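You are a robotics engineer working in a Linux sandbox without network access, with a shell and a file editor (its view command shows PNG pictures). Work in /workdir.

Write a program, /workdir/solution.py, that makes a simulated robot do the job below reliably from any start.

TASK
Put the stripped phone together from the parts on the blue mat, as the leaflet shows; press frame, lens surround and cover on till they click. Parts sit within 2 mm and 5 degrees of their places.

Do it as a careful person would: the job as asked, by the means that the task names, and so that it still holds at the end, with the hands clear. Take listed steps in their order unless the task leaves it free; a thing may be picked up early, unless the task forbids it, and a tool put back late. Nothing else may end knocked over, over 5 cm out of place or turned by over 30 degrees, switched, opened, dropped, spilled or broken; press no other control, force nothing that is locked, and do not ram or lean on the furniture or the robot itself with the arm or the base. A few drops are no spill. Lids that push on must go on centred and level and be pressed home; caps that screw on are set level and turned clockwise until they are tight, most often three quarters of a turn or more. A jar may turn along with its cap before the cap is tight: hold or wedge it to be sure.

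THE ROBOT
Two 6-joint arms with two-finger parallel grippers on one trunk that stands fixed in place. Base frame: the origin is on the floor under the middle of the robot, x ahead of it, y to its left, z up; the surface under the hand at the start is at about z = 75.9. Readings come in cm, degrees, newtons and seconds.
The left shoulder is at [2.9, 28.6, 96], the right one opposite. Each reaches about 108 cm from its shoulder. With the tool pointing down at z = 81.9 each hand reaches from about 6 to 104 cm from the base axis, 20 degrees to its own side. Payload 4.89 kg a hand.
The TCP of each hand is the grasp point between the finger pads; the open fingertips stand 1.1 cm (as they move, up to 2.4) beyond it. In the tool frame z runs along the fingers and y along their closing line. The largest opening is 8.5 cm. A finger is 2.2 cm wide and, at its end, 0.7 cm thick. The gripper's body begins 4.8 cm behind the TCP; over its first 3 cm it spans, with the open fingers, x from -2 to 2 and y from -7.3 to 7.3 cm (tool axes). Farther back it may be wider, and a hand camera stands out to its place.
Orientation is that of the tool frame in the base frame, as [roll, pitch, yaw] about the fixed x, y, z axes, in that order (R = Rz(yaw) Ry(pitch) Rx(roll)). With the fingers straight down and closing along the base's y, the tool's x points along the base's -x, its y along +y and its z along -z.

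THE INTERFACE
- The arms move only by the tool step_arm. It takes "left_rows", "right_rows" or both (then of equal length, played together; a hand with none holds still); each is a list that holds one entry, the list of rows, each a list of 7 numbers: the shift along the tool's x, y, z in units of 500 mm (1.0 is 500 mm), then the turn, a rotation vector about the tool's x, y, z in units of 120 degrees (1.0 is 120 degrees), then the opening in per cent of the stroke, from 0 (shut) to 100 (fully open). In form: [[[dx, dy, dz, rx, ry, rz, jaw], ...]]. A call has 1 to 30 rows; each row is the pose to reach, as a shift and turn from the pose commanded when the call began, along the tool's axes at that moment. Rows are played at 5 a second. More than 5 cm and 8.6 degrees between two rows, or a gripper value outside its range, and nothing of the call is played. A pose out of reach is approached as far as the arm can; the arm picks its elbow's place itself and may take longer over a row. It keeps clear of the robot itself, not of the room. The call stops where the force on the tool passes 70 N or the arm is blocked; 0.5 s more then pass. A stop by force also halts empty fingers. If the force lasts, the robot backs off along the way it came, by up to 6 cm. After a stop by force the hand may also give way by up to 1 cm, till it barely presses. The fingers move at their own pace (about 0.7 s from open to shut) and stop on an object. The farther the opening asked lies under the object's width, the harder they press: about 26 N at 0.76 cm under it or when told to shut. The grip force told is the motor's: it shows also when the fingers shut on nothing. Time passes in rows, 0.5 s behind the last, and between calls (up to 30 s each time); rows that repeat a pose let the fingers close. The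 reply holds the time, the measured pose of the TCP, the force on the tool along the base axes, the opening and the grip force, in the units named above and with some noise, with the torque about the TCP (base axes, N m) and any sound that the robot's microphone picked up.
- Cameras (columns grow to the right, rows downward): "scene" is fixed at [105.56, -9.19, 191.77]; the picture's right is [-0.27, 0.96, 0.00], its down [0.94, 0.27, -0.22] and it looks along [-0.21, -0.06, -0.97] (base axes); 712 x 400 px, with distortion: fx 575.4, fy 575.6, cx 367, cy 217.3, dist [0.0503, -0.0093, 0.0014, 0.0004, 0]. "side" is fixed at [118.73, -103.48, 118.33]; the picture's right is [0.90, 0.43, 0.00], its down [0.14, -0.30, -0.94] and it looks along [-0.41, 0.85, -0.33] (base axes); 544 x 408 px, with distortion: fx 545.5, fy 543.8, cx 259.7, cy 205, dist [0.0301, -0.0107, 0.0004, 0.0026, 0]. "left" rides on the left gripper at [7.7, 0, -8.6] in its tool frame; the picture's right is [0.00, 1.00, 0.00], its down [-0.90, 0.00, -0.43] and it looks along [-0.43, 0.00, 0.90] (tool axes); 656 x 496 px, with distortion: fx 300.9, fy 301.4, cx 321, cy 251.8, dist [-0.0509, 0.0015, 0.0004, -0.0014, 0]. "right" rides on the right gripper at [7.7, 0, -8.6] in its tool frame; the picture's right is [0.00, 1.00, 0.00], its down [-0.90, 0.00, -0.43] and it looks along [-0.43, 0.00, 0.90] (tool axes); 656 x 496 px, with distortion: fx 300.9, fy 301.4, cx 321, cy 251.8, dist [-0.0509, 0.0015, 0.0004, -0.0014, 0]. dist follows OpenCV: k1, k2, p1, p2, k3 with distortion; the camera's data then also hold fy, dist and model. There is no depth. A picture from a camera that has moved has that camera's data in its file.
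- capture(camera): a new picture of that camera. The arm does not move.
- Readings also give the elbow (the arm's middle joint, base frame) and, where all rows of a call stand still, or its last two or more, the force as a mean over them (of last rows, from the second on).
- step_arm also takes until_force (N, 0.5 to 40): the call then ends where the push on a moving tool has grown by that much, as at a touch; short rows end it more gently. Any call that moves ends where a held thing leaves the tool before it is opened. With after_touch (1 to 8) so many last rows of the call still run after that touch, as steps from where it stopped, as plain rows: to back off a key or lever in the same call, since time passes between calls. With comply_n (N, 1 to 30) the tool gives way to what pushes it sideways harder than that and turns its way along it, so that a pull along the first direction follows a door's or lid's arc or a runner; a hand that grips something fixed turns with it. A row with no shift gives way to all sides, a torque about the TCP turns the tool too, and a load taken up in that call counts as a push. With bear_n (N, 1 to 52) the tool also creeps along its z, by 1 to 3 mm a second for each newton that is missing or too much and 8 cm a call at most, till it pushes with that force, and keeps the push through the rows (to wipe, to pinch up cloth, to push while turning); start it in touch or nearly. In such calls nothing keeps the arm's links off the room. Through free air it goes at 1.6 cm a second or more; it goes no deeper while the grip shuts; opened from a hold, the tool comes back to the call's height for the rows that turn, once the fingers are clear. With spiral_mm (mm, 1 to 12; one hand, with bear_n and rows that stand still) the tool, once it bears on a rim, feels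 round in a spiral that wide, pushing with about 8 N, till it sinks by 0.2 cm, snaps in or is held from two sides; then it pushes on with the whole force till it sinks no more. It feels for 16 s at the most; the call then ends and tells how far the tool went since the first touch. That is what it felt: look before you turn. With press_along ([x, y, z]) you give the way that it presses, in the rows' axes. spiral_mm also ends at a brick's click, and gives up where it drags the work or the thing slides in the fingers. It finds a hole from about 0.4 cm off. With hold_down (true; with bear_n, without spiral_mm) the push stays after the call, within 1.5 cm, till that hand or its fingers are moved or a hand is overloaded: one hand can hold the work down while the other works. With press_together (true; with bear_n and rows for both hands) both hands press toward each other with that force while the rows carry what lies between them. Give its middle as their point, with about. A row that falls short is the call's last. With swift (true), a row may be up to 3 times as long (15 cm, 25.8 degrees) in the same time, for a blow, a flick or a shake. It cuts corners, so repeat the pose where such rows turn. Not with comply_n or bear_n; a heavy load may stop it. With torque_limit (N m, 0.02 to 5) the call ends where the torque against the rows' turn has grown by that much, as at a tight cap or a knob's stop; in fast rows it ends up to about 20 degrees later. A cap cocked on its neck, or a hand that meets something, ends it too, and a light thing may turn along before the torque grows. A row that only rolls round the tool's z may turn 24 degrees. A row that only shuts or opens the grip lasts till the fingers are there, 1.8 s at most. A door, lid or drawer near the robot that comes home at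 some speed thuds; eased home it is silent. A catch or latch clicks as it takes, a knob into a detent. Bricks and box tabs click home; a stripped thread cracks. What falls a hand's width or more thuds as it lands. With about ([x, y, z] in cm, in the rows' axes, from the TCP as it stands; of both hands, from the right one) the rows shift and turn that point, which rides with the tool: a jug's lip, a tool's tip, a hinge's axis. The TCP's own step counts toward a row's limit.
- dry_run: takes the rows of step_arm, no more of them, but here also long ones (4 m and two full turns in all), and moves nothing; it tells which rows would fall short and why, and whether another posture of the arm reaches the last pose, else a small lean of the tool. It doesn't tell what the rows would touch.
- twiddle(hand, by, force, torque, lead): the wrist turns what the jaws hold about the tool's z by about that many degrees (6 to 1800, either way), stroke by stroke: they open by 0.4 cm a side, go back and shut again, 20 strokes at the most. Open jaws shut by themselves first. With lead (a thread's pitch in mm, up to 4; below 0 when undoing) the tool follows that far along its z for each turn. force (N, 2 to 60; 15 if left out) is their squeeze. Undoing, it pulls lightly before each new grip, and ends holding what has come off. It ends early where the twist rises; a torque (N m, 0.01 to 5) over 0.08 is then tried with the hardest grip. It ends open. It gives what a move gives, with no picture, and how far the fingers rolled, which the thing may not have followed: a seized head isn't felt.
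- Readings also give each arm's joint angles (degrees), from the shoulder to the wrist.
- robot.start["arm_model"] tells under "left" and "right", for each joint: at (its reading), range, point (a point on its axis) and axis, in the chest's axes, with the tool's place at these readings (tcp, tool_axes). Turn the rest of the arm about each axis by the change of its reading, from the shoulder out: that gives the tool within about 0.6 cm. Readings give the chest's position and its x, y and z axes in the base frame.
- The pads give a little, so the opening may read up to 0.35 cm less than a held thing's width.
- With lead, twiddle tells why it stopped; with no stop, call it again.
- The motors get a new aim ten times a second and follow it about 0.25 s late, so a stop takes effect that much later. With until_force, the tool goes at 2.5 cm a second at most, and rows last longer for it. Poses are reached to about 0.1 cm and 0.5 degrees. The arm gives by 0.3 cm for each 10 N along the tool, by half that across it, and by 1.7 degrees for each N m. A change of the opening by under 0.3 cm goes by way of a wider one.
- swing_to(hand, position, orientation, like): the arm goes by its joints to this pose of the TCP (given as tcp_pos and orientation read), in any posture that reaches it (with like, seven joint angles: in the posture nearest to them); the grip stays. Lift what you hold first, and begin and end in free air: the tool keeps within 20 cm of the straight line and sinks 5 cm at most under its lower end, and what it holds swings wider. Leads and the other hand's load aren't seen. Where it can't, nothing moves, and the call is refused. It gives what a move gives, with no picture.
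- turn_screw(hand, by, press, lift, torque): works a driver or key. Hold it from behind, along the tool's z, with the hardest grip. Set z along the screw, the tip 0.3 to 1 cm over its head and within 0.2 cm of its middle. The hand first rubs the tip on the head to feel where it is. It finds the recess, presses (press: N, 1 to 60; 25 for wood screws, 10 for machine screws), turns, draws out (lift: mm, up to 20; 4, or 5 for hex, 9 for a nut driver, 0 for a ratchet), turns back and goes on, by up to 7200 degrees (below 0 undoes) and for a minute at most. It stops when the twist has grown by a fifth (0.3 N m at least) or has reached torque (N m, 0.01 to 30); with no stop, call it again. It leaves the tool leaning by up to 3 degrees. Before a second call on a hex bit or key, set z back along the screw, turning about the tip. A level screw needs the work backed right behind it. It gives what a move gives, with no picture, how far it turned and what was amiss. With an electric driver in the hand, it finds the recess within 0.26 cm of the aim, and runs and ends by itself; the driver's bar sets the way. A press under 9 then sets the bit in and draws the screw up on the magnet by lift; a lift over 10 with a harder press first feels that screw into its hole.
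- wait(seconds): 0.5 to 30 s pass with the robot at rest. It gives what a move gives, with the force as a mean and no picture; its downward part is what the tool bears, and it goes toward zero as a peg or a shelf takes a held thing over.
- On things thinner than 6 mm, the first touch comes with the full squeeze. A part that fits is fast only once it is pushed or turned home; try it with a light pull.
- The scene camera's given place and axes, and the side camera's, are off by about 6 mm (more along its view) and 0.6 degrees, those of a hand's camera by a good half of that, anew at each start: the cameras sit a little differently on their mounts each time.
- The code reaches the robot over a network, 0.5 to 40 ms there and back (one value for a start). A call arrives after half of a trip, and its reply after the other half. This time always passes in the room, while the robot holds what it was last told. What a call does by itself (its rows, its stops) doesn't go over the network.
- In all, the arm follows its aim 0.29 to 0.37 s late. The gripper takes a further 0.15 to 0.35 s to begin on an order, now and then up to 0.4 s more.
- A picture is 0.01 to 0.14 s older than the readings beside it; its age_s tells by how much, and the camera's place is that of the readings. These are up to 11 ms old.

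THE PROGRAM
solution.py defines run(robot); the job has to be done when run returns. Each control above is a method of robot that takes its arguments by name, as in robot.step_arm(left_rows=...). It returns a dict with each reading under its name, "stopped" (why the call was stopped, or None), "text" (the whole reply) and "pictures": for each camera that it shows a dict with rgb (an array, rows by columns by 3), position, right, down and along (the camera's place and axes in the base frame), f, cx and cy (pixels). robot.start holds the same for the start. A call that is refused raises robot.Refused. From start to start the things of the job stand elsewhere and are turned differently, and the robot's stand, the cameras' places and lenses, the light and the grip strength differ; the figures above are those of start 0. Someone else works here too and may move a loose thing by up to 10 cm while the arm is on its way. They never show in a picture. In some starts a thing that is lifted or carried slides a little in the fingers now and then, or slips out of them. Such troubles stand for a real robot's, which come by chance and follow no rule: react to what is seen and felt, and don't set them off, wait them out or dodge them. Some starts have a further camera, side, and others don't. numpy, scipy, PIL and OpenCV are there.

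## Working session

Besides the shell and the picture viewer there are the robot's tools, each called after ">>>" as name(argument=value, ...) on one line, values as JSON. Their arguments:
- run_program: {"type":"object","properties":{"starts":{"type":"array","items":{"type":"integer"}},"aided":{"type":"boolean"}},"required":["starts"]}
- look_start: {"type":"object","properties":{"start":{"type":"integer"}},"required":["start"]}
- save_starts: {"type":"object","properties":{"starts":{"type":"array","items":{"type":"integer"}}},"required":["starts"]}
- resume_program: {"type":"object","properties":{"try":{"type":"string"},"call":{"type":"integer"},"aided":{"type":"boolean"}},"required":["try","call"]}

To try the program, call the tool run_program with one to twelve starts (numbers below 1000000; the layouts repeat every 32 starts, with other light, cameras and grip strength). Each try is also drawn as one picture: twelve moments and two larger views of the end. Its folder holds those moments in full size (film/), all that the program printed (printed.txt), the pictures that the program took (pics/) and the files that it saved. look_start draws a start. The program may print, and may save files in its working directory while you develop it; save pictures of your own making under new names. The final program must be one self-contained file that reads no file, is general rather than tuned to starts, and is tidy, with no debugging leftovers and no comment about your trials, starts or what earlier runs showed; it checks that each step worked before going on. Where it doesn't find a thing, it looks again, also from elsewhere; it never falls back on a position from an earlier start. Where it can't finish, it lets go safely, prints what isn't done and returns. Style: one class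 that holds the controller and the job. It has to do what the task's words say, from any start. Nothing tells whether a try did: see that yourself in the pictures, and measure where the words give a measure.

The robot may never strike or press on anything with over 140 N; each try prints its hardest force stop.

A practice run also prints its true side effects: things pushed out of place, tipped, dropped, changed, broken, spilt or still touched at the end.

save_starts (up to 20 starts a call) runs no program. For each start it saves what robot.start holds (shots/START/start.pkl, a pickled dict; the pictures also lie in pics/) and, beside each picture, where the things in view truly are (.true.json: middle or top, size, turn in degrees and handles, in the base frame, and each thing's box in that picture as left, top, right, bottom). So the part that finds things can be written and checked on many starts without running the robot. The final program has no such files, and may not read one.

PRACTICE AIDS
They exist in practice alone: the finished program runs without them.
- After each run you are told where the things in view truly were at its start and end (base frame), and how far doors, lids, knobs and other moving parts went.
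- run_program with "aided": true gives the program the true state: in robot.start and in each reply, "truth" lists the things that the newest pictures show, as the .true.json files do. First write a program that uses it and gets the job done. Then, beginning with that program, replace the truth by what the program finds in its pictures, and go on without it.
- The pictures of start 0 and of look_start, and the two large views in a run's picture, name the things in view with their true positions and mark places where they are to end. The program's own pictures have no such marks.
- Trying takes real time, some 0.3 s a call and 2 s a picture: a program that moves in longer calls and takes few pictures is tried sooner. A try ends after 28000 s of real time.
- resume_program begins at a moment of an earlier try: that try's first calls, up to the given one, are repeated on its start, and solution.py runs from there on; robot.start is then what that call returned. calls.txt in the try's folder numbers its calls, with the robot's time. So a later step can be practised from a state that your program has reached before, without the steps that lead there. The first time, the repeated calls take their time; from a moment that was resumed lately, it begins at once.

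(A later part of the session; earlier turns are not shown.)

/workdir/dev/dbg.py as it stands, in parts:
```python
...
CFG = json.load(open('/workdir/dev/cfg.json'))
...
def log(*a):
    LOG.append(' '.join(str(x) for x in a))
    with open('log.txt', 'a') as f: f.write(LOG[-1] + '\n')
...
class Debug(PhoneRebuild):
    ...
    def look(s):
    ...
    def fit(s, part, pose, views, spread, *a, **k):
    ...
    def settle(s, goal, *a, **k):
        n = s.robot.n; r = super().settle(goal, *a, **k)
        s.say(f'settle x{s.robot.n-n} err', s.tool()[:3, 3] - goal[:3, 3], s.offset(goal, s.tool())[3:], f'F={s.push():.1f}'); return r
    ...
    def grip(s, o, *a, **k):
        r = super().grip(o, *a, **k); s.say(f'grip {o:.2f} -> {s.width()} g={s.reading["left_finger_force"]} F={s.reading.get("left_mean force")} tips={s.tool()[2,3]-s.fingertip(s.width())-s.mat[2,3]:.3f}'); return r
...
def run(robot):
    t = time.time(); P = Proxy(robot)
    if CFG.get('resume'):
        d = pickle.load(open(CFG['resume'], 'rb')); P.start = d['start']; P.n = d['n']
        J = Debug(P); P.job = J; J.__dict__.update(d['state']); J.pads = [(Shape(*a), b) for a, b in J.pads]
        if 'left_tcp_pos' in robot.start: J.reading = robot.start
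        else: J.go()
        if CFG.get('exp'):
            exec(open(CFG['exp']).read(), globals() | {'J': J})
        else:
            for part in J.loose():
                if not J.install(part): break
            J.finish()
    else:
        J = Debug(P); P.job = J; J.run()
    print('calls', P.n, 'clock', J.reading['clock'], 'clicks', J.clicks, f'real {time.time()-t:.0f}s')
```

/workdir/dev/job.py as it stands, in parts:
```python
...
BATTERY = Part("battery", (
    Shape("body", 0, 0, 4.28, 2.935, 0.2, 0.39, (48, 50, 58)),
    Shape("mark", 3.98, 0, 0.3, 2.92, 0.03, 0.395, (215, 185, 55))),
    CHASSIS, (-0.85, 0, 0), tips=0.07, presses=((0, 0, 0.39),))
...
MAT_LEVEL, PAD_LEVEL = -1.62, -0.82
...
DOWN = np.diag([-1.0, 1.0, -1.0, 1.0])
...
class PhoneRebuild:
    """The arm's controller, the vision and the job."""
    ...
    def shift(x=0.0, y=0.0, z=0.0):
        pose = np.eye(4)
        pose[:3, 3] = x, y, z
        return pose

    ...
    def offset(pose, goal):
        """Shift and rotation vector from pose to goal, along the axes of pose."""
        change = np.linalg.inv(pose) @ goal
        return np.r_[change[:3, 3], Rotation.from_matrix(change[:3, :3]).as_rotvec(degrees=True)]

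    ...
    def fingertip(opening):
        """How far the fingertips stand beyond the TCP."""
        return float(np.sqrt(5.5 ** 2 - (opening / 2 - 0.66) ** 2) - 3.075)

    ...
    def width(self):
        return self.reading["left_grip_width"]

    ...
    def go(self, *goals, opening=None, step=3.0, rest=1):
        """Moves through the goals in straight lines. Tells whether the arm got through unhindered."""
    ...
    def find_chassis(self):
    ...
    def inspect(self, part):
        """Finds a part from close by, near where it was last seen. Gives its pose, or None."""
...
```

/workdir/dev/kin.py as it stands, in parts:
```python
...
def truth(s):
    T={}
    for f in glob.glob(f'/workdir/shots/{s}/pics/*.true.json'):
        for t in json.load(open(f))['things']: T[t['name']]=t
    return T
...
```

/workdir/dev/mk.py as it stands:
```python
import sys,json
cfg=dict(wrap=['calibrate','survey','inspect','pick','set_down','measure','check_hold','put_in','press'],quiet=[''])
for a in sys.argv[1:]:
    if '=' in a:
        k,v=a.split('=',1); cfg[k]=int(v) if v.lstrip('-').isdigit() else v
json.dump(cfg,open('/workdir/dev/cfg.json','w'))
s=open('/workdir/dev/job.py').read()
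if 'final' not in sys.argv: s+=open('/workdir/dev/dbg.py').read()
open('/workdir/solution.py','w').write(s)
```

View /workdir/start0/pics/000_scene.png

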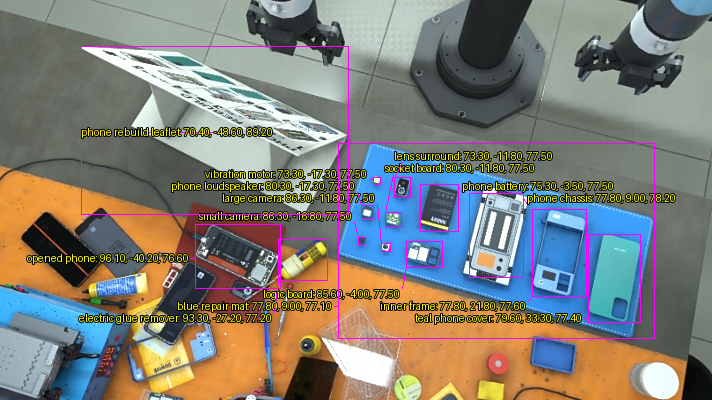

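```bash
cd /workdir; cat > dev/exp5.py <<'EOF'
part = BATTERY; w = 2*part.shapes[0].half_y
pose = None
def smooth(a, d, n):
    return [J.shift(y=d*(0.5-0.5*np.cos(np.pi*k/n))) @ a for k in range(1, n+1)]
for h, n in [(0.07, 12)]*8:
    if pose is None:
        pose = J.inspect(part)
        if pose is None: break
        J.poses[part.name] = pose
    tool = pose @ J.shift(z=max(h, J.mat[2,3]+MAT_LEVEL+0.03-pose[2,3]) + J.fingertip(w)) @ DOWN
    J.go(tool, opening=w+0.7, step=0.5)
    J.settle(tool, 0.3, 0.04)
    J.grip(w - 0.65); at = J.tool()
    up = J.shift(z=1.6) @ J.aim
    J.go(up, step=0.4)
    v = J.look(); p, share = PhoneRebuild.fit(J, part, v.tool @ np.linalg.inv(at) @ pose, [v], (1,1,.02,1,3,1), (12, 8, 4, 2.5, 1.5)); hold = np.linalg.inv(v.tool) @ p
    ws = []
    for k in range(2):
        path = smooth(up, -8, n)
        ok = J.go(*path, *path[-2::-1], up, rest=0); ws.append(J.width())
        if not ok or J.width() < w - 0.2: ok = False; break
    J.go(rest=1)
    v = J.look(); p, share = PhoneRebuild.fit(J, part, v.tool @ hold, [v], (1,1,.02,1,3,1), (12, 8, 4, 2.5, 1.5))
    log(f'RESULT h={h} {k} t={J.reading["clock"]} ok={ok} share={share:.2f}', J.offset(v.tool @ hold, p), ws)
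    if ok:
        J.go(at, step=0.5); J.grip(w + 0.7)
    else:
        J.go(J.shift(z=1.5) @ J.aim); pose = None
EOF
python3 dev/mk.py resume=/workdir/runs/009_start5/state_2.pkl exp=/workdir/dev/exp5.py; grep RESULT runs/014_start5/log.txt runs/013_start5/log.txt | cut -c1-220
```

```text
runs/014_start5/log.txt:RESULT h=0.13 0 t=208.9 ok=False share=0.52 [ 0.008  0.018  0.     0.053 -0.362 -0.028] [5.23]
runs/014_start5/log.txt:RESULT h=-0.68 2 t=228.2 ok=True share=0.47 [ 0.005  0.016 -0.004 -0.009 -5.632  0.042] [5.87, 5.87, 5.87]
runs/014_start5/log.txt:RESULT h=-0.68 2 t=242.7 ok=True share=0.70 [ 0.     0.001  0.003 -0.021 -0.074 -0.02 ] [5.89, 5.89, 5.89]
runs/014_start5/log.txt:RESULT h=-0.68 2 t=258.8 ok=True share=0.80 [ 0.001 -0.001  0.002 -0.043 -0.029 -0.016] [5.87, 5.87, 5.87]
runs/014_start5/log.txt:RESULT h=-0.68 2 t=277.7 ok=True share=0.81 [ 0.005 -0.003  0.006  0.006 -0.094 -0.062] [5.86, 5.86, 5.86]
runs/014_start5/log.txt:RESULT h=-0.68 2 t=291.9 ok=True share=0.80 [-0.001 -0.001 -0.     0.085 -0.018 -0.006] [5.87, 5.87, 5.87]
runs/014_start5/log.txt:RESULT h=-0.68 2 t=307.6 ok=True share=0.80 [ 0.007 -0.001  0.002  0.059 -0.051 -0.011] [5.88, 5.88, 5.88]
runs/014_start5/log.txt:RESULT h=-0.68 2 t=321.9 ok=True share=0.82 [ 0.    -0.001  0.005  0.069 -0.081  0.002] [5.88, 5.88, 5.88]
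runs/014_start5/log.txt:RESULT h=-0.68 2 t=339.1 ok=True share=0.77 [ 0.002 -0.002  0.001  0.017  0.022 -0.037] [5.86, 5.86, 5.86]
runs/014_start5/log.txt:RESULT h=-0.68 2 t=356.0 ok=True share=0.81 [ 0.014 -0.001  0.003 -0.019 -0.099 -0.029] [5.88, 5.88, 5.88]
runs/014_start5/log.txt:RESULT h=-0.68 2 t=370.2 ok=True share=0.80 [ 0.004 -0.001  0.005  0.076 -0.147  0.021] [5.88, 5.88, 5.88]
runs/014_start5/log.txt:RESULT h=0.13 0 t=383.1 ok=False share=0.36 [-0.124 -0.037 -0.003  0.369  6.47   0.144] [5.18]
runs/014_start5/log.txt:RESULT h=0.13 2 t=400.6 ok=True share=0.82 [-0.002 -0.     0.008  0.009 -0.098 -0.019] [5.93, 5.93, 5.93]
runs/014_start5/log.txt:RESULT h=0.13 0 t=412.6 ok=False share=0.37 [-0.123 -0.055 -0.     0.075  0.55  -0.084] [5.22]
runs/014_start5/log.txt:RESULT h=0.13 0 t=430.4 ok=False share=0.44 [-0.161  0.158 -0.     0.103  0.56  -0.155] [5.21]
runs/014_start5/log.txt:RESULT h=0.13 2 t=450.2 ok=True share=0.83 [-0.001  0.     0.006 -0.033 -0.038  0.006] [5.94, 5.94, 5.94]
runs/014_start5/log.txt:RESULT h=0.13 2 t=466.8 ok=True share=0.84 [-0.    -0.001  0.008 -0.013 -0.142 -0.02 ] [5.93, 5.93, 5.93]
runs/013_start5/log.txt:RESULT battery 0 t=205.9 width 5.9 g=23.5 share=0.83 [-0.018  0.035  0.039 -0.013 -0.112 -0.031]
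runs/013_start5/log.txt:RESULT battery 1 t=207.9 width 5.9 g=23.4 share=0.86 [-0.003  0.    -0.    -0.054  0.077  0.007]
runs/013_start5/log.txt:RESULT battery 2 t=210.0 width 5.9 g=22.6 share=0.84 [ 0.002  0.    -0.    -0.074 -0.051 -0.028]
runs/013_start5/log.txt:RESULT battery 3 t=212.0 width 5.9 g=23.1 share=0.83 [ 0.002  0.001 -0.001  0.003 -0.028 -0.006]
runs/013_start5/log.txt:RESULT battery 4 t=214.0 width 5.9 g=23.0 share=0.83 [-0.003 -0.001  0.003  0.033 -0.023  0.025]
runs/013_start5/log.txt:RESULT battery 5 t=216.0 width 5.9 g=22.6 share=0.83 [ 0.001  0.001 -0.002 -0.02  -0.023 -0.011]
runs/013_start5/log.txt:RESULT battery 6 t=218.1 width 5.9 g=23.1 share=0.81 [ 0.005 -0.001 -0.003  0.097  0.043 -0.   ]
runs/013_start5/log.txt:RESULT battery 7 t=220.1 width 5.9 g=22.9 share=0.84 [-0.003  0.001  0.001 -0.097 -0.018 -0.014]
runs/013_start5/log.txt:RESULT battery 8 t=222.1 width 5.9 g=23.0 share=0.83 [ 0.    -0.    -0.002 -0.021  0.024  0.007]
runs/013_start5/log.txt:RESULT battery 9 t=224.1 width 5.9 g=23.2 share=0.82 [-0.002 -0.     0.003  0.02   0.023  0.007]
runs/013_start5/log.txt:RESULT battery 10 t=226.2 width 5.9 g=22.9 share=0.82 [ 0.001  0.001  0.001  0.036 -0.048  0.013]
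runs/013_start5/log.txt:RESULT battery 11 t=228.2 width 5.9 g=23.2 share=0.84 [-0.001 -0.    -0.004 -0.049  0.106 -0.024]
runs/013_start5/log.txt:RESULT battery 12 t=230.2 width 5.9 g=23.1 share=0.82 [ 0.001  0.     0.004  0.005 -0.106 -0.008]
runs/013_start5/log.txt:RESULT battery 13 t=232.2 width 5.9 g=23.0 share=0.84 [ 0.001  0.    -0.007 -0.104  0.035 -0.017]
runs/013_start5/log.txt:RESULT battery 14 t=234.3 width 5.9 g=22.6 share=0.83 [-0.002 -0.     0.004  0.052  0.019  0.021]
runs/013_start5/log.txt:RESULT battery 15 t=236.3 width 5.9 g=23.4 share=0.84 [ 0.002  0.    -0.004 -0.017 -0.036 -0.015]
runs/013_start5/log.txt:RESULT battery 16 t=238.3 width 5.9 g=22.8 share=0.83 [ 0.    -0.001 -0.    -0.023 -0.009 -0.004]
runs/013_start5/log.txt:RESULT battery 17 t=240.3 width 5.9 g=23.6 share=0.82 [-0.001  0.     0.002  0.066  0.055 -0.   ]
runs/013_start5/log.txt:RESULT battery 18 t=242.3 width 5.9 g=23.0 share=0.78 [ 0.012 -0.01  -0.003  1.018  0.027 -0.008]
runs/013_start5/log.txt:RESULT battery 19 t=244.3 width 5.9 g=23.0 share=0.82 [-0.01   0.011  0.002 -1.093 -0.068  0.007]
runs/013_start5/log.txt:RESULT battery 20 t=246.3 width 5.9 g=22.9 share=0.85 [ 0.003 -0.003  0.003  0.283 -0.031 -0.011]
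runs/013_start5/log.txt:RESULT battery 21 t=248.4 width 5.9 g=22.5 share=0.84 [-0.006  0.002 -0.005 -0.276  0.161 -0.004]
runs/013_start5/log.txt:RESULT battery 22 t=250.4 width 5.9 g=23.2 share=0.80 [ 0.013 -0.01   0.001  1.112 -0.096  0.027]
runs/013_start5/log.txt:RESULT battery 23 t=252.4 width 5.9 g=22.5 share=0.83 [-0.01   0.008 -0.001 -0.979  0.026  0.004]
runs/013_start5/log.txt:RESULT loudspeaker 0 t=267.6 width 2.07 g=22.5 share=0.71 [ 0.05  -0.085 -0.056  1.027 -0.035  0.529]
runs/013_start5/log.txt:RESULT loudspeaker 1 t=269.6 width 2.07 g=22.8 share=0.70 [-0.1    0.027  0.13   1.547  1.242  1.258]
runs/013_start5/log.txt:RESULT loudspeaker 2 t=271.7 width 2.01 g=22.5 share=0.74 [-0.011  0.004  0.014  0.251  0.142  0.135]
runs/013_start5/log.txt:RESULT loudspeaker 3 t=273.7 width 2.01 g=22.6 share=0.73 [-0.01  -0.002  0.012 -0.207  0.15  -0.113]
runs/013_start5/log.txt:RESULT loudspeaker 4 t=275.7 width 2.01 g=22.7 share=0.73 [ 0.12  -0.031 -0.15  -0.402 -1.533 -0.349]
runs/013_start5/log.txt:RESULT loudspeaker 5 t=277.7 width 2.01 g=23.1 share=0.73 [ 0.011 -0.003 -0.014 -0.6   -0.121 -0.456]
runs/013_start5/log.txt:RESULT loudspeaker 6 t=279.8 width 2.01 g=22.9 share=0.75 [-0.075  0.03   0.096  1.375  0.873  1.096]
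runs/013_start5/log.txt:RESULT loudspeaker 7 t=281.8 width 2.01 g=22.8 share=0.71 [ 0.082 -0.035 -0.104 -1.373 -1.041 -1.12 ]
runs/013_start5/log.txt:RESULT loudspeaker 8 t=283.8 width 2.01 g=22.9 share=0.74 [-0.019  0.028  0.024  2.3    0.208  1.894]
runs/013_start5/log.txt:RESULT loudspeaker 9 t=285.8 width 2.01 g=22.9 share=0.75 [-0.059  0.006  0.079  0.359  0.823  0.14 ]
runs/013_start5/log.txt:RESULT loudspeaker 10 t=287.9 width 2.01 g=22.7 share=0.74 [ 0.075 -0.034 -0.096 -2.607 -0.913 -2.165]
runs/013_start5/log.txt:RESULT loudspeaker 11 t=289.9 width 2.01 g=22.5 share=0.73 [-0.02   0.001  0.026 -0.218  0.208 -0.136]
runs/013_start5/log.txt:RESULT loudspeaker 12 t=291.9 width 2.03 g=23.2 share=0.71 [-0.009  0.001  0.013 -0.001  0.246 -0.073]
runs/013_start5/log.txt:RESULT loudspeaker 13 t=293.9 width 2.03 g=22.8 share=0.74 [ 0.03  -0.003 -0.04   0.078 -0.494  0.077]
runs/013_start5/log.txt:RESULT loudspeaker 14 t=296.0 width 2.03 g=22.6 share=0.72 [-0.017  0.004  0.023  0.652  0.277  0.536]
runs/013_start5/log.txt:RESULT loudspeaker 15 t=298.0 width 2.03 g=23.5 share=0.73 [ 0.001  0.001 -0.002  0.011 -0.052 -0.014]
runs/013_start5/log.txt:RESULT loudspeaker 16 t=300.0 width 2.03 g=22.8 share=0.75 [-0.005  0.001  0.005  0.237 -0.019  0.237]
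runs/013_start5/log.txt:RESULT loudspeaker 17 t=302.1 width 2.03 g=22.9 share=0.72 [ 0.009 -0.    -0.011 -0.022 -0.024  0.003]
runs/013_start5/log.txt:RESULT loudspeaker 18 t=304.1 width 2.03 g=23.0 share=0.74 [-0.007  0.     0.009  0.051  0.092  0.021]
runs/013_start5/log.txt:RESULT loudspeaker 19 t=306.1 width 2.03 g=22.8 share=0.70 [ 0.007 -0.004 -0.009 -0.396 -0.093 -0.375]
runs/013_start5/log.txt:RESULT cover 0 t=324.9 width 7.44 g=22.2 share=0.86 [-0.09  -0.06   0.046  0.424 -0.114 -0.516]
runs/013_start5/log.txt:RESULT cover 1 t=326.9 width 7.44 g=23.1 share=0.86 [ 0.    -0.003 -0.002  0.098  0.02  -0.002]
runs/013_start5/log.txt:RESULT cover 2 t=329.0 width 7.44 g=22.2 share=0.84 [ 0.001  0.011 -0.001 -0.452  0.015  0.006]
runs/013_start5/log.txt:RESULT cover 3 t=331.0 width 7.44 g=22.7 share=0.84 [-0.    -0.004  0.002  0.122 -0.032 -0.006]
runs/013_start5/log.txt:RESULT cover 4 t=333.0 width 7.44 g=22.7 share=0.84 [-0.001  0.003  0.002 -0.114 -0.025  0.002]
runs/013_start5/log.txt:RESULT cover 5 t=335.0 width 7.44 g=23.4 share=0.85 [ 0.001 -0.003 -0.005  0.123  0.057  0.005]
runs/013_start5/log.txt:RESULT cover 6 t=337.1 width 7.44 g=22.8 share=0.86 [-0.     0.004  0.004 -0.201 -0.052 -0.008]
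runs/013_start5/log.txt:RESULT cover 7 t=339.1 width 7.44 g=22.9 share=0.84 [ 0.    -0.004 -0.     0.157  0.012 -0.007]
runs/013_start5/log.txt:RESULT cover 8 t=341.1 width 7.44 g=22.8 share=0.84 [ 0.     0.005  0.002 -0.145 -0.022  0.014]
runs/013_start5/log.txt:RESULT cover 9 t=343.2 width 7.44 g=22.9 share=0.85 [-0.     0.003 -0.002 -0.09   0.027  0.013]
runs/013_start5/log.txt:RESULT cover 10 t=345.2 width 7.44 g=23.0 share=0.84 [-0.    -0.001  0.002  0.061 -0.026  0.   ]
runs/013_start5/log.txt:RESULT cover 11 t=347.2 width 7.44 g=22.5 share=0.85 [ 0.001  0.003 -0.    -0.123 -0.005 -0.002]
```

>>> resume_program(try="009_start5", call=99, aided=true)

```text
start 5: the program ran to its end; ended at 222 s after 17 calls; force stops 0; side effects: none; picture: runs/015_start5/film.png
truly, at the start (base frame, cm): logic board middle [80.6, 11.0, 77.5], turned -90.0 degrees; large camera middle [81.3, 3.2, 77.5], turned -90.0 degrees; small camera middle [81.3, -1.8, 77.5], turned -90.0 degrees; socket board middle [75.3, 3.2, 77.5], turned -90.0 degrees; phone loudspeaker middle [75.3, -2.3, 77.5], turned -90.0 degrees; vibration motor middle [68.3, -2.3, 77.5], turned -90.0 degrees; phone battery middle [70.3, 11.5, 77.5], turned -90.0 degrees; inner frame middle [72.8, 36.8, 77.6], turned -90.0 degrees; lens surround middle [68.3, 3.2, 77.5], turned -90.0 degrees; teal phone cover middle [74.6, 48.3, 77.4], turned -90.0 degrees; phone rebuild leaflet middle [66.2, -33.6, 89.2], turned -99.0 degrees; phone chassis middle [72.8, 24.0, 78.2], turned -90.0 degrees; blue repair mat middle [72.8, 24.0, 77.1], turned -90.0 degrees; electric glue remover middle [88.3, -12.2, 77.2], turned -38.0 degrees; opened phone middle [91.1, -25.2, 76.6], turned -9.0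 degrees; charging port middle [89.9, -32.7, 76.7], slid to -0.0 (shut 0.0, open 0.0)
truly, at the end (base frame, cm): logic board middle [78.6, 23.9, 78.3], turned -90.0 degrees; large camera middle [81.3, 3.2, 77.5], turned -90.0 degrees; small camera middle [77.6, 25.9, 78.5], turned -90.0 degrees; socket board middle [75.3, 3.2, 77.6], turned -90.0 degrees; phone loudspeaker middle [75.3, -2.3, 77.5], turned -90.0 degrees; vibration motor middle [68.3, -2.3, 77.5], turned -90.0 degrees; phone battery middle [70.3, 4.9, 77.7], turned -91.0 degrees; inner frame middle [72.8, 36.8, 77.6], turned -90.0 degrees; lens surround middle [68.3, 3.2, 77.9], turned -91.0 degrees; teal phone cover middle [74.6, 48.3, 77.4], turned -90.0 degrees; phone chassis middle [72.9, 24.0, 78.2], turned -90.0 degrees; blue repair mat middle [72.8, 24.0, 77.1], turned -90.0 degrees; phone rebuild leaflet middle [66.2, -33.6, 89.2], turned -99.0 degrees; solder reel middle [97.2, 30.0, 77.1], turned -90.0 degrees; electric glue remover middle [88.3, -12.2, 77.2], turned -38.0 degrees; screw tray middle [92.5, 40.0, 76.6], turned -86.0 degrees
truly, parts that move: charging port slides from 0 (shut) to 0 (open) mm: -0 at the start, -0 to -0 on the way, -0 at the end; screwdriver swivel turns from 0 (shut) to 360 (open) degrees: 0 at the start, 0 to 0 on the way, 0 at the end; glue remover switch slides from 0 (shut) to 6 (open) mm: 0 at the start, 0 to 0 on the way, 0 at the end
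calls 116 clock 222.3 clicks 0 real 77s
```

```bash
cd /workdir; cat runs/015_start5/log.txt | cut -c1-220; cat runs/015_start5/steps.txt | cut -c1-220
```

```text
[102]  search battery 0.66@[ -2.6 -12.3   0. ] 0.23@[  1.  -12.3   0. ] 0.21@[ -5.7 -12.6   5.7]
[102]  fit battery v102 n=1 share=0.94 [ -2.478 -12.51   -0.82   -0.      0.     -0.02 ] moved [ 0.118 -0.18   0.     0.    -0.    -0.032]
[104]  fit battery v104 n=2 share=0.95 [ -2.505 -12.51   -0.793  -0.      0.     -0.015] moved [-0.027 -0.     0.027  0.    -0.     0.005]
[104]  fit battery v104 n=2 share=0.93 [ -2.483 -12.513  -0.82   -0.      0.     -0.014] moved [ 0.022 -0.003  0.     0.    -0.     0.002]
[104] inspect battery -> [70.316 11.393 77.323  0.    -0.    -0.025]
[106] settle x1 err [ 0.035 -0.033  0.035] [ 0.    -0.2    0.175] F=0.3
[107] grip 5.22 -> 5.88 g=23.4 F=[0.02, 0.08, 0.25] tips=-0.692
[109]    TRUTH phone battery ([70.3, 11.5, 79.1], -90.0, 0, [78.9, 79.3])
  [111] TEXT stopped in row 19 (left hand): the held thing left the tool; the commanded pose is now the measured one stopped in row 19 (left hand): the held thing left the tool; the commanded pose is now the measured one
[113]    TRUTH socket board ([75.3, 3.2, 77.6], -90.0, 6, [77.3, 78.0])
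[113]    TRUTH phone battery ([70.3, 4.9, 77.7], -91.0, 20, [76.5, 78.9])
[113]    TRUTH lens surround ([68.3, 3.2, 77.9], -91.0, 20, [77.2, 78.5])
RESULT h=0.07 1 t=218.3 ok=False share=0.32 [-0.258  0.048 -0.     0.013 -0.568  0.138] [5.88, 5.22]
[116]  search battery 0.20@[ -2.5 -12.8 177.6] 0.17@[  1.7 -12.8   0. ] 0.12@[-2.7 -8.9 86. ]
[116] inspect battery -> None
100 t=194.5 p=[77.73, 25.9, 82.39] o=[180.0, 0.2, 179.8] F=[-0.1, 0.4, -0.4] M=[-0.01, 0.0, 0.01] w=0.01 g=32.0 aim=[77.76 25.93 80.63]
101 t=197.6 p=[69.38, 15.42, 86.41] o=[180.0, 0.2, 179.8] F=[-0.17, -0.34, -0.07] M=[0.03, 0.02, -0.01] w=8.53 g=0.1 aim=[77.76 25.93 82.28]
103 t=199.6 p=[70.24, 11.45, 82.19] o=[180.0, 0.1, 179.8] F=[-0.6, 0.7, -0.6] M=[0.01, -0.01, 0.02] w=8.53 g=0.0 aim=[69.47 15.37 86.33]
105 t=202.0 p=[70.36, 11.43, 79.37] o=[180.0, 0.2, 179.8] F=[-0.9, -0.4, -0.5] M=[0.0, 0.03, 0.0] w=6.62 g=0.0 aim=[70.33 11.46 82.13]
106 t=203.3 p=[70.36, 11.43, 79.37] o=[180.0, 0.2, 179.8] F=[0.1, -0.06, 0.3] M=[-0.01, 0.01, -0.02] w=6.62 g=0.1 aim=[70.33 11.46 79.33]
107 t=205.9 p=[70.36, 11.44, 79.39] o=[179.9, 0.2, 179.8] F=[0.02, 0.08, 0.25] M=[0.01, 0.02, 0.0] w=5.88 g=23.4 aim=[70.33 11.46 79.33]
108 t=207.6 p=[70.39, 11.45, 80.93] o=[180.0, 0.1, 179.8] F=[0.1, -0.2, -0.2] M=[0.01, -0.01, -0.01] w=5.88 g=23.1 aim=[70.33 11.46 79.33]
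110 t=213.2 p=[70.35, 11.43, 80.98] o=[179.9, 0.1, 179.8] F=[-0.3, 0.4, -0.8] M=[0.01, 0.02, 0.01] w=5.88 g=22.9 aim=[70.33 11.46 80.93]
111 t=217.4 p=[70.36, 5.8, 81.06] o=[179.9, 0.2, 179.9] F=[-0.4, 0.4, 0.0] M=[0.02, -0.01, -0.01] w=5.22 g=0.1 aim=[70.33 11.45 80.93]
112 t=218.3 p=[70.37, 5.77, 81.04] o=[180.0, 0.2, 179.8] F=[0.13, -0.3, 0.02] M=[-0.03, -0.01, -0.01] w=5.22 g=0.1 aim=[70.36  5.8  81.06]
114 t=219.6 p=[70.33, 5.88, 82.57] o=[180.0, 0.2, 179.8] F=[0.4, 0.1, -0.4] M=[0.0, -0.03, 0.04] w=5.22 g=0.1 aim=[70.36  5.8  81.06]
115 t=222.3 p=[69.43, 15.5, 86.2] o=[180.0, 0.2, 179.9] F=[-0.29, 0.71, 0.24] M=[-0.05, -0.02, -0.03] w=8.52 g=0.1 aim=[70.36  5.8  82.56]
```

View /workdir/runs/015_start5/film.png

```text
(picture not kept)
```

```bash
cd /workdir; python3 - <<'EOF'
import re
s=open('dev/dbg.py').read()
s=s.replace("        J = Debug(P); P.job = J; J.run()\n","        J = Debug(P); P.job = J\n        if CFG.get('exp'): exec(open(CFG['exp']).read(), globals() | {'J': J})\n        else: J.run()\n")
open('dev/dbg.py','w').write(s)
import sys; sys.path.insert(0,'dev')
from kin import truth
for k,t in truth(5).items(): print(k,t)
EOF
grep -E "grip 5|RESULT" runs/014_start5/log.txt | cut -c1-150
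cat > dev/exp6.py <<'EOF'
J.find_chassis()
part = BATTERY; w = 2*part.shapes[0].half_y
J.poses[part.name] = J.mat @ J.shift(-2.5, -12.5, PAD_LEVEL)
pose = None
for h, sq in [(0.07, 0.65), (0.07, 0.3)]*5:
    if pose is None:
        pose = J.inspect(part)
        if pose is None: break
        J.poses[part.name] = pose
    tool = pose @ J.shift(z=max(h, J.mat[2,3]+MAT_LEVEL+0.03-pose[2,3]) + J.fingertip(w)) @ DOWN
    J.go(tool, opening=w+0.7, step=0.5)
    J.settle(tool, 0.3, 0.04)
    J.grip(w - sq); at = J.tool(); w0 = J.width(); g0 = J.reading['left_finger_force']
    up = J.shift(z=2.0) @ J.aim
    J.go(up)
    ws = []
    for k in range(3):
        ok = J.go(J.shift(y=1.5) @ up, J.shift(y=-1.5) @ up, up, J.shift(x=-2) @ up, J.shift(x=2) @ up, up, rest=0); ws.append(J.width())
        if not ok or J.reading['left_finger_force'] < 2: ok = False; break
    log(f'RESULT h={at[2,3]-J.fingertip(w)-pose[2,3]:.2f} sq={sq} w0={w0} g={g0} k={k} t={J.reading["clock"]} ok={ok}', ws)
    if ok:
        J.go(at, step=0.5); J.grip(w + 0.7)
    else:
        J.go(J.shift(z=1.5) @ J.aim); pose = None
EOF
python3 dev/mk.py exp=/workdir/dev/exp6.py
```

```text
logic board {'name': 'logic board', 'centre': [80.6, 11.0, 77.5], 'size': [6.7, 4.0, 0.3], 'yaw': -90.0, 'tilt': 0, 'foot_top_z': [77.3, 77.6], 'box': [224, 350, 266, 369]}
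large camera {'name': 'large camera', 'centre': [81.3, 3.2, 77.5], 'size': [1.4, 1.4, 0.4], 'yaw': -90.0, 'tilt': 0, 'foot_top_z': [77.3, 77.7]}
small camera {'name': 'small camera', 'centre': [81.3, -1.8, 77.5], 'size': [1.2, 1.2, 0.4], 'yaw': -90.0, 'tilt': 0, 'foot_top_z': [77.3, 77.7]}
socket board {'name': 'socket board', 'centre': [75.3, 3.2, 77.5], 'size': [2.8, 2.3, 0.4], 'yaw': -90.0, 'tilt': 0, 'foot_top_z': [77.3, 77.7]}
phone loudspeaker {'name': 'phone loudspeaker', 'centre': [75.3, -2.3, 77.5], 'size': [2.0, 2.3, 0.4], 'yaw': -90.0, 'tilt': 0, 'foot_top_z': [77.3, 77.7]}
vibration motor {'name': 'vibration motor', 'centre': [68.3, -2.3, 77.5], 'size': [1.2, 1.2, 0.4], 'yaw': -90.0, 'tilt': 0, 'foot_top_z': [77.3, 77.7], 'box': [139, 292, 151, 302]}
phone battery {'name': 'phone battery', 'centre': [70.3, 11.5, 77.5], 'size': [5.9, 8.6, 0.4], 'yaw': -90.0, 'tilt': 0, 'foot_top_z': [77.3, 77.7], 'box': [216, 282, 263, 333]}
inner frame {'name': 'inner frame', 'centre': [72.8, 36.8, 77.6], 'size': [7.6, 16.4, 0.6], 'yaw': -90.0, 'tilt': 0, 'foot_top_z': [77.3, 77.9], 'box': [380, 274, 445, 363]}
lens surround {'name': 'lens surround', 'centre': [68.3, 3.2, 77.5], 'size': [2.6, 3.9, 0.5], 'yaw': -90.0, 'tilt': 0, 'foot_top_z': [77.3, 77.8], 'box': [170, 286, 191, 309]}
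teal phone cover {'name': 'teal phone cover', 'centre': [74.6, 48.3, 77.4], 'size': [7.4, 16.2, 0.1], 'yaw': -90.0, 'tilt': 0, 'foot_top_z': [77.3, 77.4], 'box': [463, 284, 517, 340]}
phone rebuild leaflet {'name': 'phone rebuild leaflet', 'centre': [66.2, -33.6, 89.2], 'size': [42.0, 19.3, 26.5], 'yaw': -99.0, 'tilt': 0, 'foot_top_z': [75.9, 102.4], 'box': [-38, 225, 100, 427]}
phone chassis {'name': 'phone chassis', 'centre': [72.8, 24.0, 78.2], 'size': [7.6, 16.4, 0.5], 'yaw': -90.0, 'tilt': 0, 'foot_top_z': [77.9, 78.4], 'box': [298, 277, 353, 366]}
blue repair mat {'name': 'blue repair mat', 'centre': [72.8, 24.0, 77.1], 'size': [60.0, 25.0, 2.4], 'yaw': -90.0, 'tilt': 0, 'foot_top_z': [75.9, 78.3], 'box': [110, 241, 538, 373]}
electric glue remover {'name': 'electric glue remover', 'centre': [88.3, -12.2, 77.2], 'size': [10.1, 3.6, 2.5], 'yaw': -38.0, 'tilt': 0, 'foot_top_z': [76.0, 78.5]}
opened phone {'name': 'opened phone', 'centre': [91.1, -25.2, 76.6], 'size': [7.4, 16.0, 0.7], 'yaw': -9.0, 'tilt': 0, 'foot_top_z': [76.2, 76.9], 'box': [17, 374, 97, 403]}
charging port {'name': 'charging port', 'centre': [89.9, -32.7, 76.7], 'moves': 'slides', 'axis': [-0.15, -0.99, 0.0], 'now': -0.0, 'shut_open': [0.0, 0.0]}
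[107] grip 5.22 -> 5.25 g=0.9 F=[0.13, 0.87, 1.12] tips=-0.787
RESULT h=0.13 0 t=208.9 ok=False share=0.52 [ 0.008  0.018  0.     0.053 -0.362 -0.028] [5.23]
[121] grip 5.22 -> 5.87 g=23.9 F=[-0.17, -0.14, -0.11] tips=-1.496
RESULT h=-0.68 2 t=228.2 ok=True share=0.47 [ 0.005  0.016 -0.004 -0.009 -5.632  0.042] [5.87, 5.87, 5.87]
[133] grip 5.22 -> 5.89 g=22.9 F=[-0.15, 0.18, 0.42] tips=-1.409
RESULT h=-0.68 2 t=242.7 ok=True share=0.70 [ 0.     0.001  0.003 -0.021 -0.074 -0.02 ] [5.89, 5.89, 5.89]
[146] grip 5.22 -> 5.87 g=22.9 F=[-0.19, -0.14, 0.28] tips=-1.477
RESULT h=-0.68 2 t=258.8 ok=True share=0.80 [ 0.001 -0.001  0.002 -0.043 -0.029 -0.016] [5.87, 5.87, 5.87]
[161] grip 5.22 -> 5.86 g=23.3 F=[0.08, 0.0, 0.25] tips=-1.460
RESULT h=-0.68 2 t=277.7 ok=True share=0.81 [ 0.005 -0.003  0.006  0.006 -0.094 -0.062] [5.86, 5.86, 5.86]
[173] grip 5.22 -> 5.87 g=23.0 F=[0.2, 0.11, 0.2] tips=-1.466
RESULT h=-0.68 2 t=291.9 ok=True share=0.80 [-0.001 -0.001 -0.     0.085 -0.018 -0.006] [5.87, 5.87, 5.87]
[186] grip 5.22 -> 5.88 g=23.6 F=[-0.04, -0.23, 0.44] tips=-1.476
RESULT h=-0.68 2 t=307.6 ok=True share=0.80 [ 0.007 -0.001  0.002  0.059 -0.051 -0.011] [5.88, 5.88, 5.88]
[198] grip 5.22 -> 5.88 g=23.1 F=[-0.05, -0.05, 0.1] tips=-1.453
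RESULT h=-0.68 2 t=321.9 ok=True share=0.82 [ 0.    -0.001  0.005  0.069 -0.081  0.002] [5.88, 5.88, 5.88]
[212] grip 5.22 -> 5.86 g=23.3 F=[0.04, 0.13, 0.45] tips=-1.453
RESULT h=-0.68 2 t=339.1 ok=True share=0.77 [ 0.002 -0.002  0.001  0.017  0.022 -0.037] [5.86, 5.86, 5.86]
[226] grip 5.22 -> 5.88 g=22.6 F=[0.13, -0.04, 0.48] tips=-1.451
RESULT h=-0.68 2 t=356.0 ok=True share=0.81 [ 0.014 -0.001  0.003 -0.019 -0.099 -0.029] [5.88, 5.88, 5.88]
[238] grip 5.22 -> 5.88 g=22.6 F=[-0.23, 0.04, 0.33] tips=-1.445
RESULT h=-0.68 2 t=370.2 ok=True share=0.80 [ 0.004 -0.001  0.005  0.076 -0.147  0.021] [5.88, 5.88, 5.88]
[251] grip 5.22 -> 5.24 g=1.0 F=[-0.52, -0.66, 4.7] tips=-0.459
RESULT h=0.13 0 t=383.1 ok=False share=0.36 [-0.124 -0.037 -0.003  0.369  6.47   0.144] [5.18]
[264] grip 5.22 -> 5.93 g=24.2 F=[-0.11, 0.24, 0.2] tips=-0.655
RESULT h=0.13 2 t=400.6 ok=True share=0.82 [-0.002 -0.     0.008  0.009 -0.098 -0.019] [5.93, 5.93, 5.93]
[276] grip 5.22 -> 5.22 g=0.1 F=[-0.19, 0.24, 0.82] tips=-0.484
RESULT h=0.13 0 t=412.6 ok=False share=0.37 [-0.123 -0.055 -0.     0.075  0.55  -0.084] [5.22]
[291] grip 5.22 -> 5.21 g=0.6 F=[-0.33, 0.7, 1.29] tips=-0.622
RESULT h=0.13 0 t=430.4 ok=False share=0.44 [-0.161  0.158 -0.     0.103  0.56  -0.155] [5.21]
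[305] grip 5.22 -> 5.94 g=22.6 F=[-0.12, -0.06, 0.2] tips=-0.689
RESULT h=0.13 2 t=450.2 ok=True share=0.83 [-0.001  0.     0.006 -0.033 -0.038  0.006] [5.94, 5.94, 5.94]
[318] grip 5.22 -> 5.93 g=22.7 F=[-0.09, -0.11, -0.03] tips=-0.671
RESULT h=0.13 2 t=466.8 ok=True share=0.84 [-0.    -0.001  0.008 -0.013 -0.142 -0.02 ] [5.93, 5.93, 5.93]
```

>>> run_program(starts=[12,19,27,13], aided=true)

```text
start 12: the program ran to its end; ended at 196 s after 125 calls; force stops 0; side effects: none; picture: runs/016_start12/film.png
truly, at the start (base frame, cm): logic board middle [85.6, 11.0, 77.5], turned -90.0 degrees; large camera middle [86.3, 3.2, 77.5], turned -90.0 degrees; small camera middle [86.3, -1.8, 77.5], turned -90.0 degrees; socket board middle [80.3, 3.2, 77.5], turned -90.0 degrees; phone loudspeaker middle [80.3, -2.3, 77.5], turned -90.0 degrees; vibration motor middle [73.3, -2.3, 77.5], turned -90.0 degrees; phone battery middle [75.3, 11.5, 77.5], turned -90.0 degrees; inner frame middle [77.8, 36.8, 77.6], turned -90.0 degrees; lens surround middle [73.3, 3.2, 77.5], turned -90.0 degrees; teal phone cover middle [79.6, 48.3, 77.4], turned -90.0 degrees; phone rebuild leaflet middle [71.5, -32.0, 89.2], turned -104.0 degrees; phone chassis middle [77.8, 24.0, 78.2], turned -90.0 degrees; blue repair mat middle [77.8, 24.0, 77.1], turned -90.0 degrees; glue remover switch middle [92.8, -11.7, 78.7], slid to 0.0 (shut 0.0, open 0.6); electric glue remover middle [93.3, -12.2, 77.2], turned -38.0 degrees; opened phone middle [96.1, -25.2, 76.6], turned -9.0 degrees
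truly, at the end (base frame, cm): logic board middle [85.6, 11.0, 77.5], turned -90.0 degrees; large camera middle [86.3, 3.2, 77.5], turned -90.0 degrees; small camera middle [86.3, -1.8, 77.5], turned -90.0 degrees; socket board middle [80.3, 3.2, 77.5], turned -90.0 degrees; phone loudspeaker middle [80.3, -2.3, 77.5], turned -90.0 degrees; vibration motor middle [73.3, -2.3, 77.5], turned -90.0 degrees; phone battery middle [76.9, 11.7, 77.5], turned -94.0 degrees; inner frame middle [77.8, 36.8, 77.6], turned -90.0 degrees; lens surround middle [73.3, 3.2, 77.5], turned -90.0 degrees; teal phone cover middle [79.6, 48.3, 77.4], turned -90.0 degrees; phone chassis middle [77.8, 24.0, 78.2], turned -90.0 degrees; blue repair mat middle [77.8, 24.0, 77.1], turned -90.0 degrees; phone rebuild leaflet middle [71.5, -32.0, 89.2], turned -104.0 degrees; electric glue remover middle [93.3, -12.2, 77.2], turned -38.0 degrees; solder reel middle [102.2, 30.0, 77.1], turned -90.0 degrees; two-pocket blister tray middle [107.7, 4.7, 76.6], turned -41.0 degrees
truly, parts that move: glue remover switch slides from 0 (shut) to 6 (open) mm: 0 at the start, 0 to 0 on the way, 0 at the end
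calls 125 clock 196.4 clicks 0 real 283s

start 19: the program ran to its end; ended at 210 s after 130 calls; force stops 0; side effects: none; picture: runs/016_start19/film.png
truly, at the start (base frame, cm): logic board middle [80.6, 6.0, 77.5], turned -90.0 degrees; large camera middle [81.3, -1.8, 77.5], turned -90.0 degrees; small camera middle [81.3, -6.8, 77.5], turned -90.0 degrees; socket board middle [75.3, -1.8, 77.5], turned -90.0 degrees; phone loudspeaker middle [75.3, -7.3, 77.5], turned -90.0 degrees; vibration motor middle [68.3, -7.3, 77.5], turned -90.0 degrees; phone battery middle [70.3, 6.5, 77.5], turned -90.0 degrees; inner frame middle [72.8, 31.8, 77.6], turned -90.0 degrees; lens surround middle [68.3, -1.8, 77.5], turned -90.0 degrees; teal phone cover middle [74.6, 43.3, 77.4], turned -90.0 degrees; phone rebuild leaflet middle [65.8, -35.7, 89.2], turned -103.0 degrees; phone chassis middle [72.8, 19.0, 78.2], turned -90.0 degrees; blue repair mat middle [72.8, 19.0, 77.1], turned -90.0 degrees
truly, at the end (base frame, cm): logic board middle [80.6, 6.0, 77.5], turned -90.0 degrees; large camera middle [81.3, -1.8, 77.5], turned -90.0 degrees; small camera middle [81.3, -6.8, 77.5], turned -90.0 degrees; socket board middle [75.3, -1.8, 77.5], turned -90.0 degrees; phone loudspeaker middle [75.3, -7.3, 77.5], turned -90.0 degrees; vibration motor middle [68.3, -7.3, 77.5], turned -90.0 degrees; phone battery middle [70.3, 6.2, 77.5], turned -89.0 degrees; inner frame middle [72.8, 31.8, 77.6], turned -90.0 degrees; lens surround middle [68.3, -1.8, 77.5], turned -90.0 degrees; teal phone cover middle [74.6, 43.3, 77.4], turned -90.0 degrees; phone chassis middle [72.8, 19.0, 78.2], turned -90.0 degrees; blue repair mat middle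 [72.8, 19.0, 77.1], turned -90.0 degrees; phone rebuild leaflet middle [65.8, -35.7, 89.2], turned -103.0 degrees; glue remover switch middle [87.8, -16.7, 78.7], slid to 0.0 (shut 0.0, open 0.6); electric glue remover middle [88.3, -17.2, 77.2], turned -38.0 degrees; solder reel middle [97.2, 25.0, 77.1], turned -90.0 degrees
truly, parts that move: glue remover switch slides from 0 (shut) to 6 (open) mm: 0 at the start, 0 to 0 on the way, 0 at the end
calls 130 clock 210.3 clicks 0 real 290s

start 27: the program ran to its end; ended at 196 s after 127 calls; force stops 0; side effects: none; picture: runs/016_start27/film.png
truly, at the start (base frame, cm): logic board middle [80.6, 11.0, 77.5], turned -90.0 degrees; large camera middle [81.3, 3.2, 77.5], turned -90.0 degrees; small camera middle [81.3, -1.8, 77.5], turned -90.0 degrees; socket board middle [75.3, 3.2, 77.5], turned -90.0 degrees; phone loudspeaker middle [75.3, -2.3, 77.5], turned -90.0 degrees; vibration motor middle [68.3, -2.3, 77.5], turned -90.0 degrees; phone battery middle [70.3, 11.5, 77.5], turned -90.0 degrees; inner frame middle [72.8, 36.8, 77.6], turned -90.0 degrees; lens surround middle [68.3, 3.2, 77.5], turned -90.0 degrees; teal phone cover middle [74.6, 48.3, 77.4], turned -90.0 degrees; phone rebuild leaflet middle [66.5, -32.0, 89.2], turned -104.0 degrees; phone chassis middle [72.8, 24.0, 78.2], turned -90.0 degrees; blue repair mat middle [72.8, 24.0, 77.1], turned -90.0 degrees; jar lid middle [92.0, 57.5, 82.1], turned -90.0 degrees; glue remover switch middle [87.8, -11.7, 78.7], slid to 0.0 (shut 0.0, open 0.6); screw tray middle [92.5, 40.0, 76.6], turned -86.0 degrees
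truly, at the end (base frame, cm): logic board middle [80.6, 11.0, 77.5], turned -90.0 degrees; large camera middle [81.3, 3.2, 77.5], turned -90.0 degrees; small camera middle [81.3, -1.8, 77.5], turned -90.0 degrees; socket board middle [75.3, 3.2, 77.5], turned -90.0 degrees; phone loudspeaker middle [75.3, -2.3, 77.5], turned -90.0 degrees; vibration motor middle [68.3, -2.3, 77.5], turned -90.0 degrees; phone battery middle [69.2, 11.0, 77.5], turned -90.0 degrees; inner frame middle [72.8, 36.8, 77.6], turned -90.0 degrees; lens surround middle [68.3, 3.2, 77.5], turned -90.0 degrees; teal phone cover middle [74.6, 48.3, 77.4], turned -90.0 degrees; phone chassis middle [72.8, 24.0, 78.2], turned -90.0 degrees; blue repair mat middle [72.8, 24.0, 77.1], turned -90.0 degrees; phone rebuild leaflet middle [66.5, -32.0, 89.2], turned -104.0 degrees; electric glue remover middle [88.3, -12.2, 77.2], turned -38.0 degrees; solder reel middle [97.2, 30.0, 77.1], turned -90.0 degrees; two-pocket blister tray middle [102.7, 4.7, 76.6], turned -41.0 degrees
truly, parts that move: glue remover switch slides from 0 (shut) to 6 (open) mm: 0 at the start, 0 to 0 on the way, 0 at the end
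calls 127 clock 195.8 clicks 0 real 273s

start 13: the program ran to its end; ended at 195 s after 121 calls; force stops 0; side effects: none; picture: runs/016_start13/film.png
truly, at the start (base frame, cm): logic board middle [85.6, 11.0, 77.5], turned -90.0 degrees; large camera middle [86.3, 3.2, 77.5], turned -90.0 degrees; small camera middle [86.3, -1.8, 77.5], turned -90.0 degrees; socket board middle [80.3, 3.2, 77.5], turned -90.0 degrees; phone loudspeaker middle [80.3, -2.3, 77.5], turned -90.0 degrees; vibration motor middle [73.3, -2.3, 77.5], turned -90.0 degrees; phone battery middle [75.3, 11.5, 77.5], turned -90.0 degrees; inner frame middle [77.8, 36.8, 77.6], turned -90.0 degrees; lens surround middle [73.3, 3.2, 77.5], turned -90.0 degrees; teal phone cover middle [79.6, 48.3, 77.4], turned -90.0 degrees; phone chassis middle [77.8, 24.0, 78.2], turned -90.0 degrees; blue repair mat middle [77.8, 24.0, 77.1], turned -90.0 degrees; phone rebuild leaflet middle [69.9, -31.2, 89.2], turned -106.0 degrees; screw tray middle [97.5, 40.0, 76.6], turned -86.0 degrees
truly, at the end (base frame, cm): logic board middle [85.6, 11.0, 77.5], turned -90.0 degrees; large camera middle [86.3, 3.2, 77.5], turned -90.0 degrees; small camera middle [86.3, -1.8, 77.5], turned -90.0 degrees; socket board middle [80.3, 3.2, 77.5], turned -90.0 degrees; phone loudspeaker middle [80.3, -2.3, 77.5], turned -90.0 degrees; vibration motor middle [73.3, -2.3, 77.5], turned -90.0 degrees; phone battery middle [75.3, 11.5, 77.5], turned -90.0 degrees; inner frame middle [77.8, 36.8, 77.6], turned -90.0 degrees; lens surround middle [73.3, 3.2, 77.5], turned -90.0 degrees; teal phone cover middle [79.6, 48.3, 77.4], turned -90.0 degrees; phone chassis middle [77.8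, 24.0, 78.2], turned -90.0 degrees; blue repair mat middle [77.8, 24.0, 77.1], turned -90.0 degrees; electric glue remover middle [93.3, -12.2, 77.2], turned -38.0 degrees; solder reel middle [102.2, 30.0, 77.1], turned -90.0 degrees; phone rebuild leaflet middle [69.9, -31.2, 89.2], turned -106.0 degrees; two-pocket blister tray middle [107.7, 4.7, 76.6], turned -41.0 degrees
calls 121 clock 194.9 clicks 0 real 276s
```

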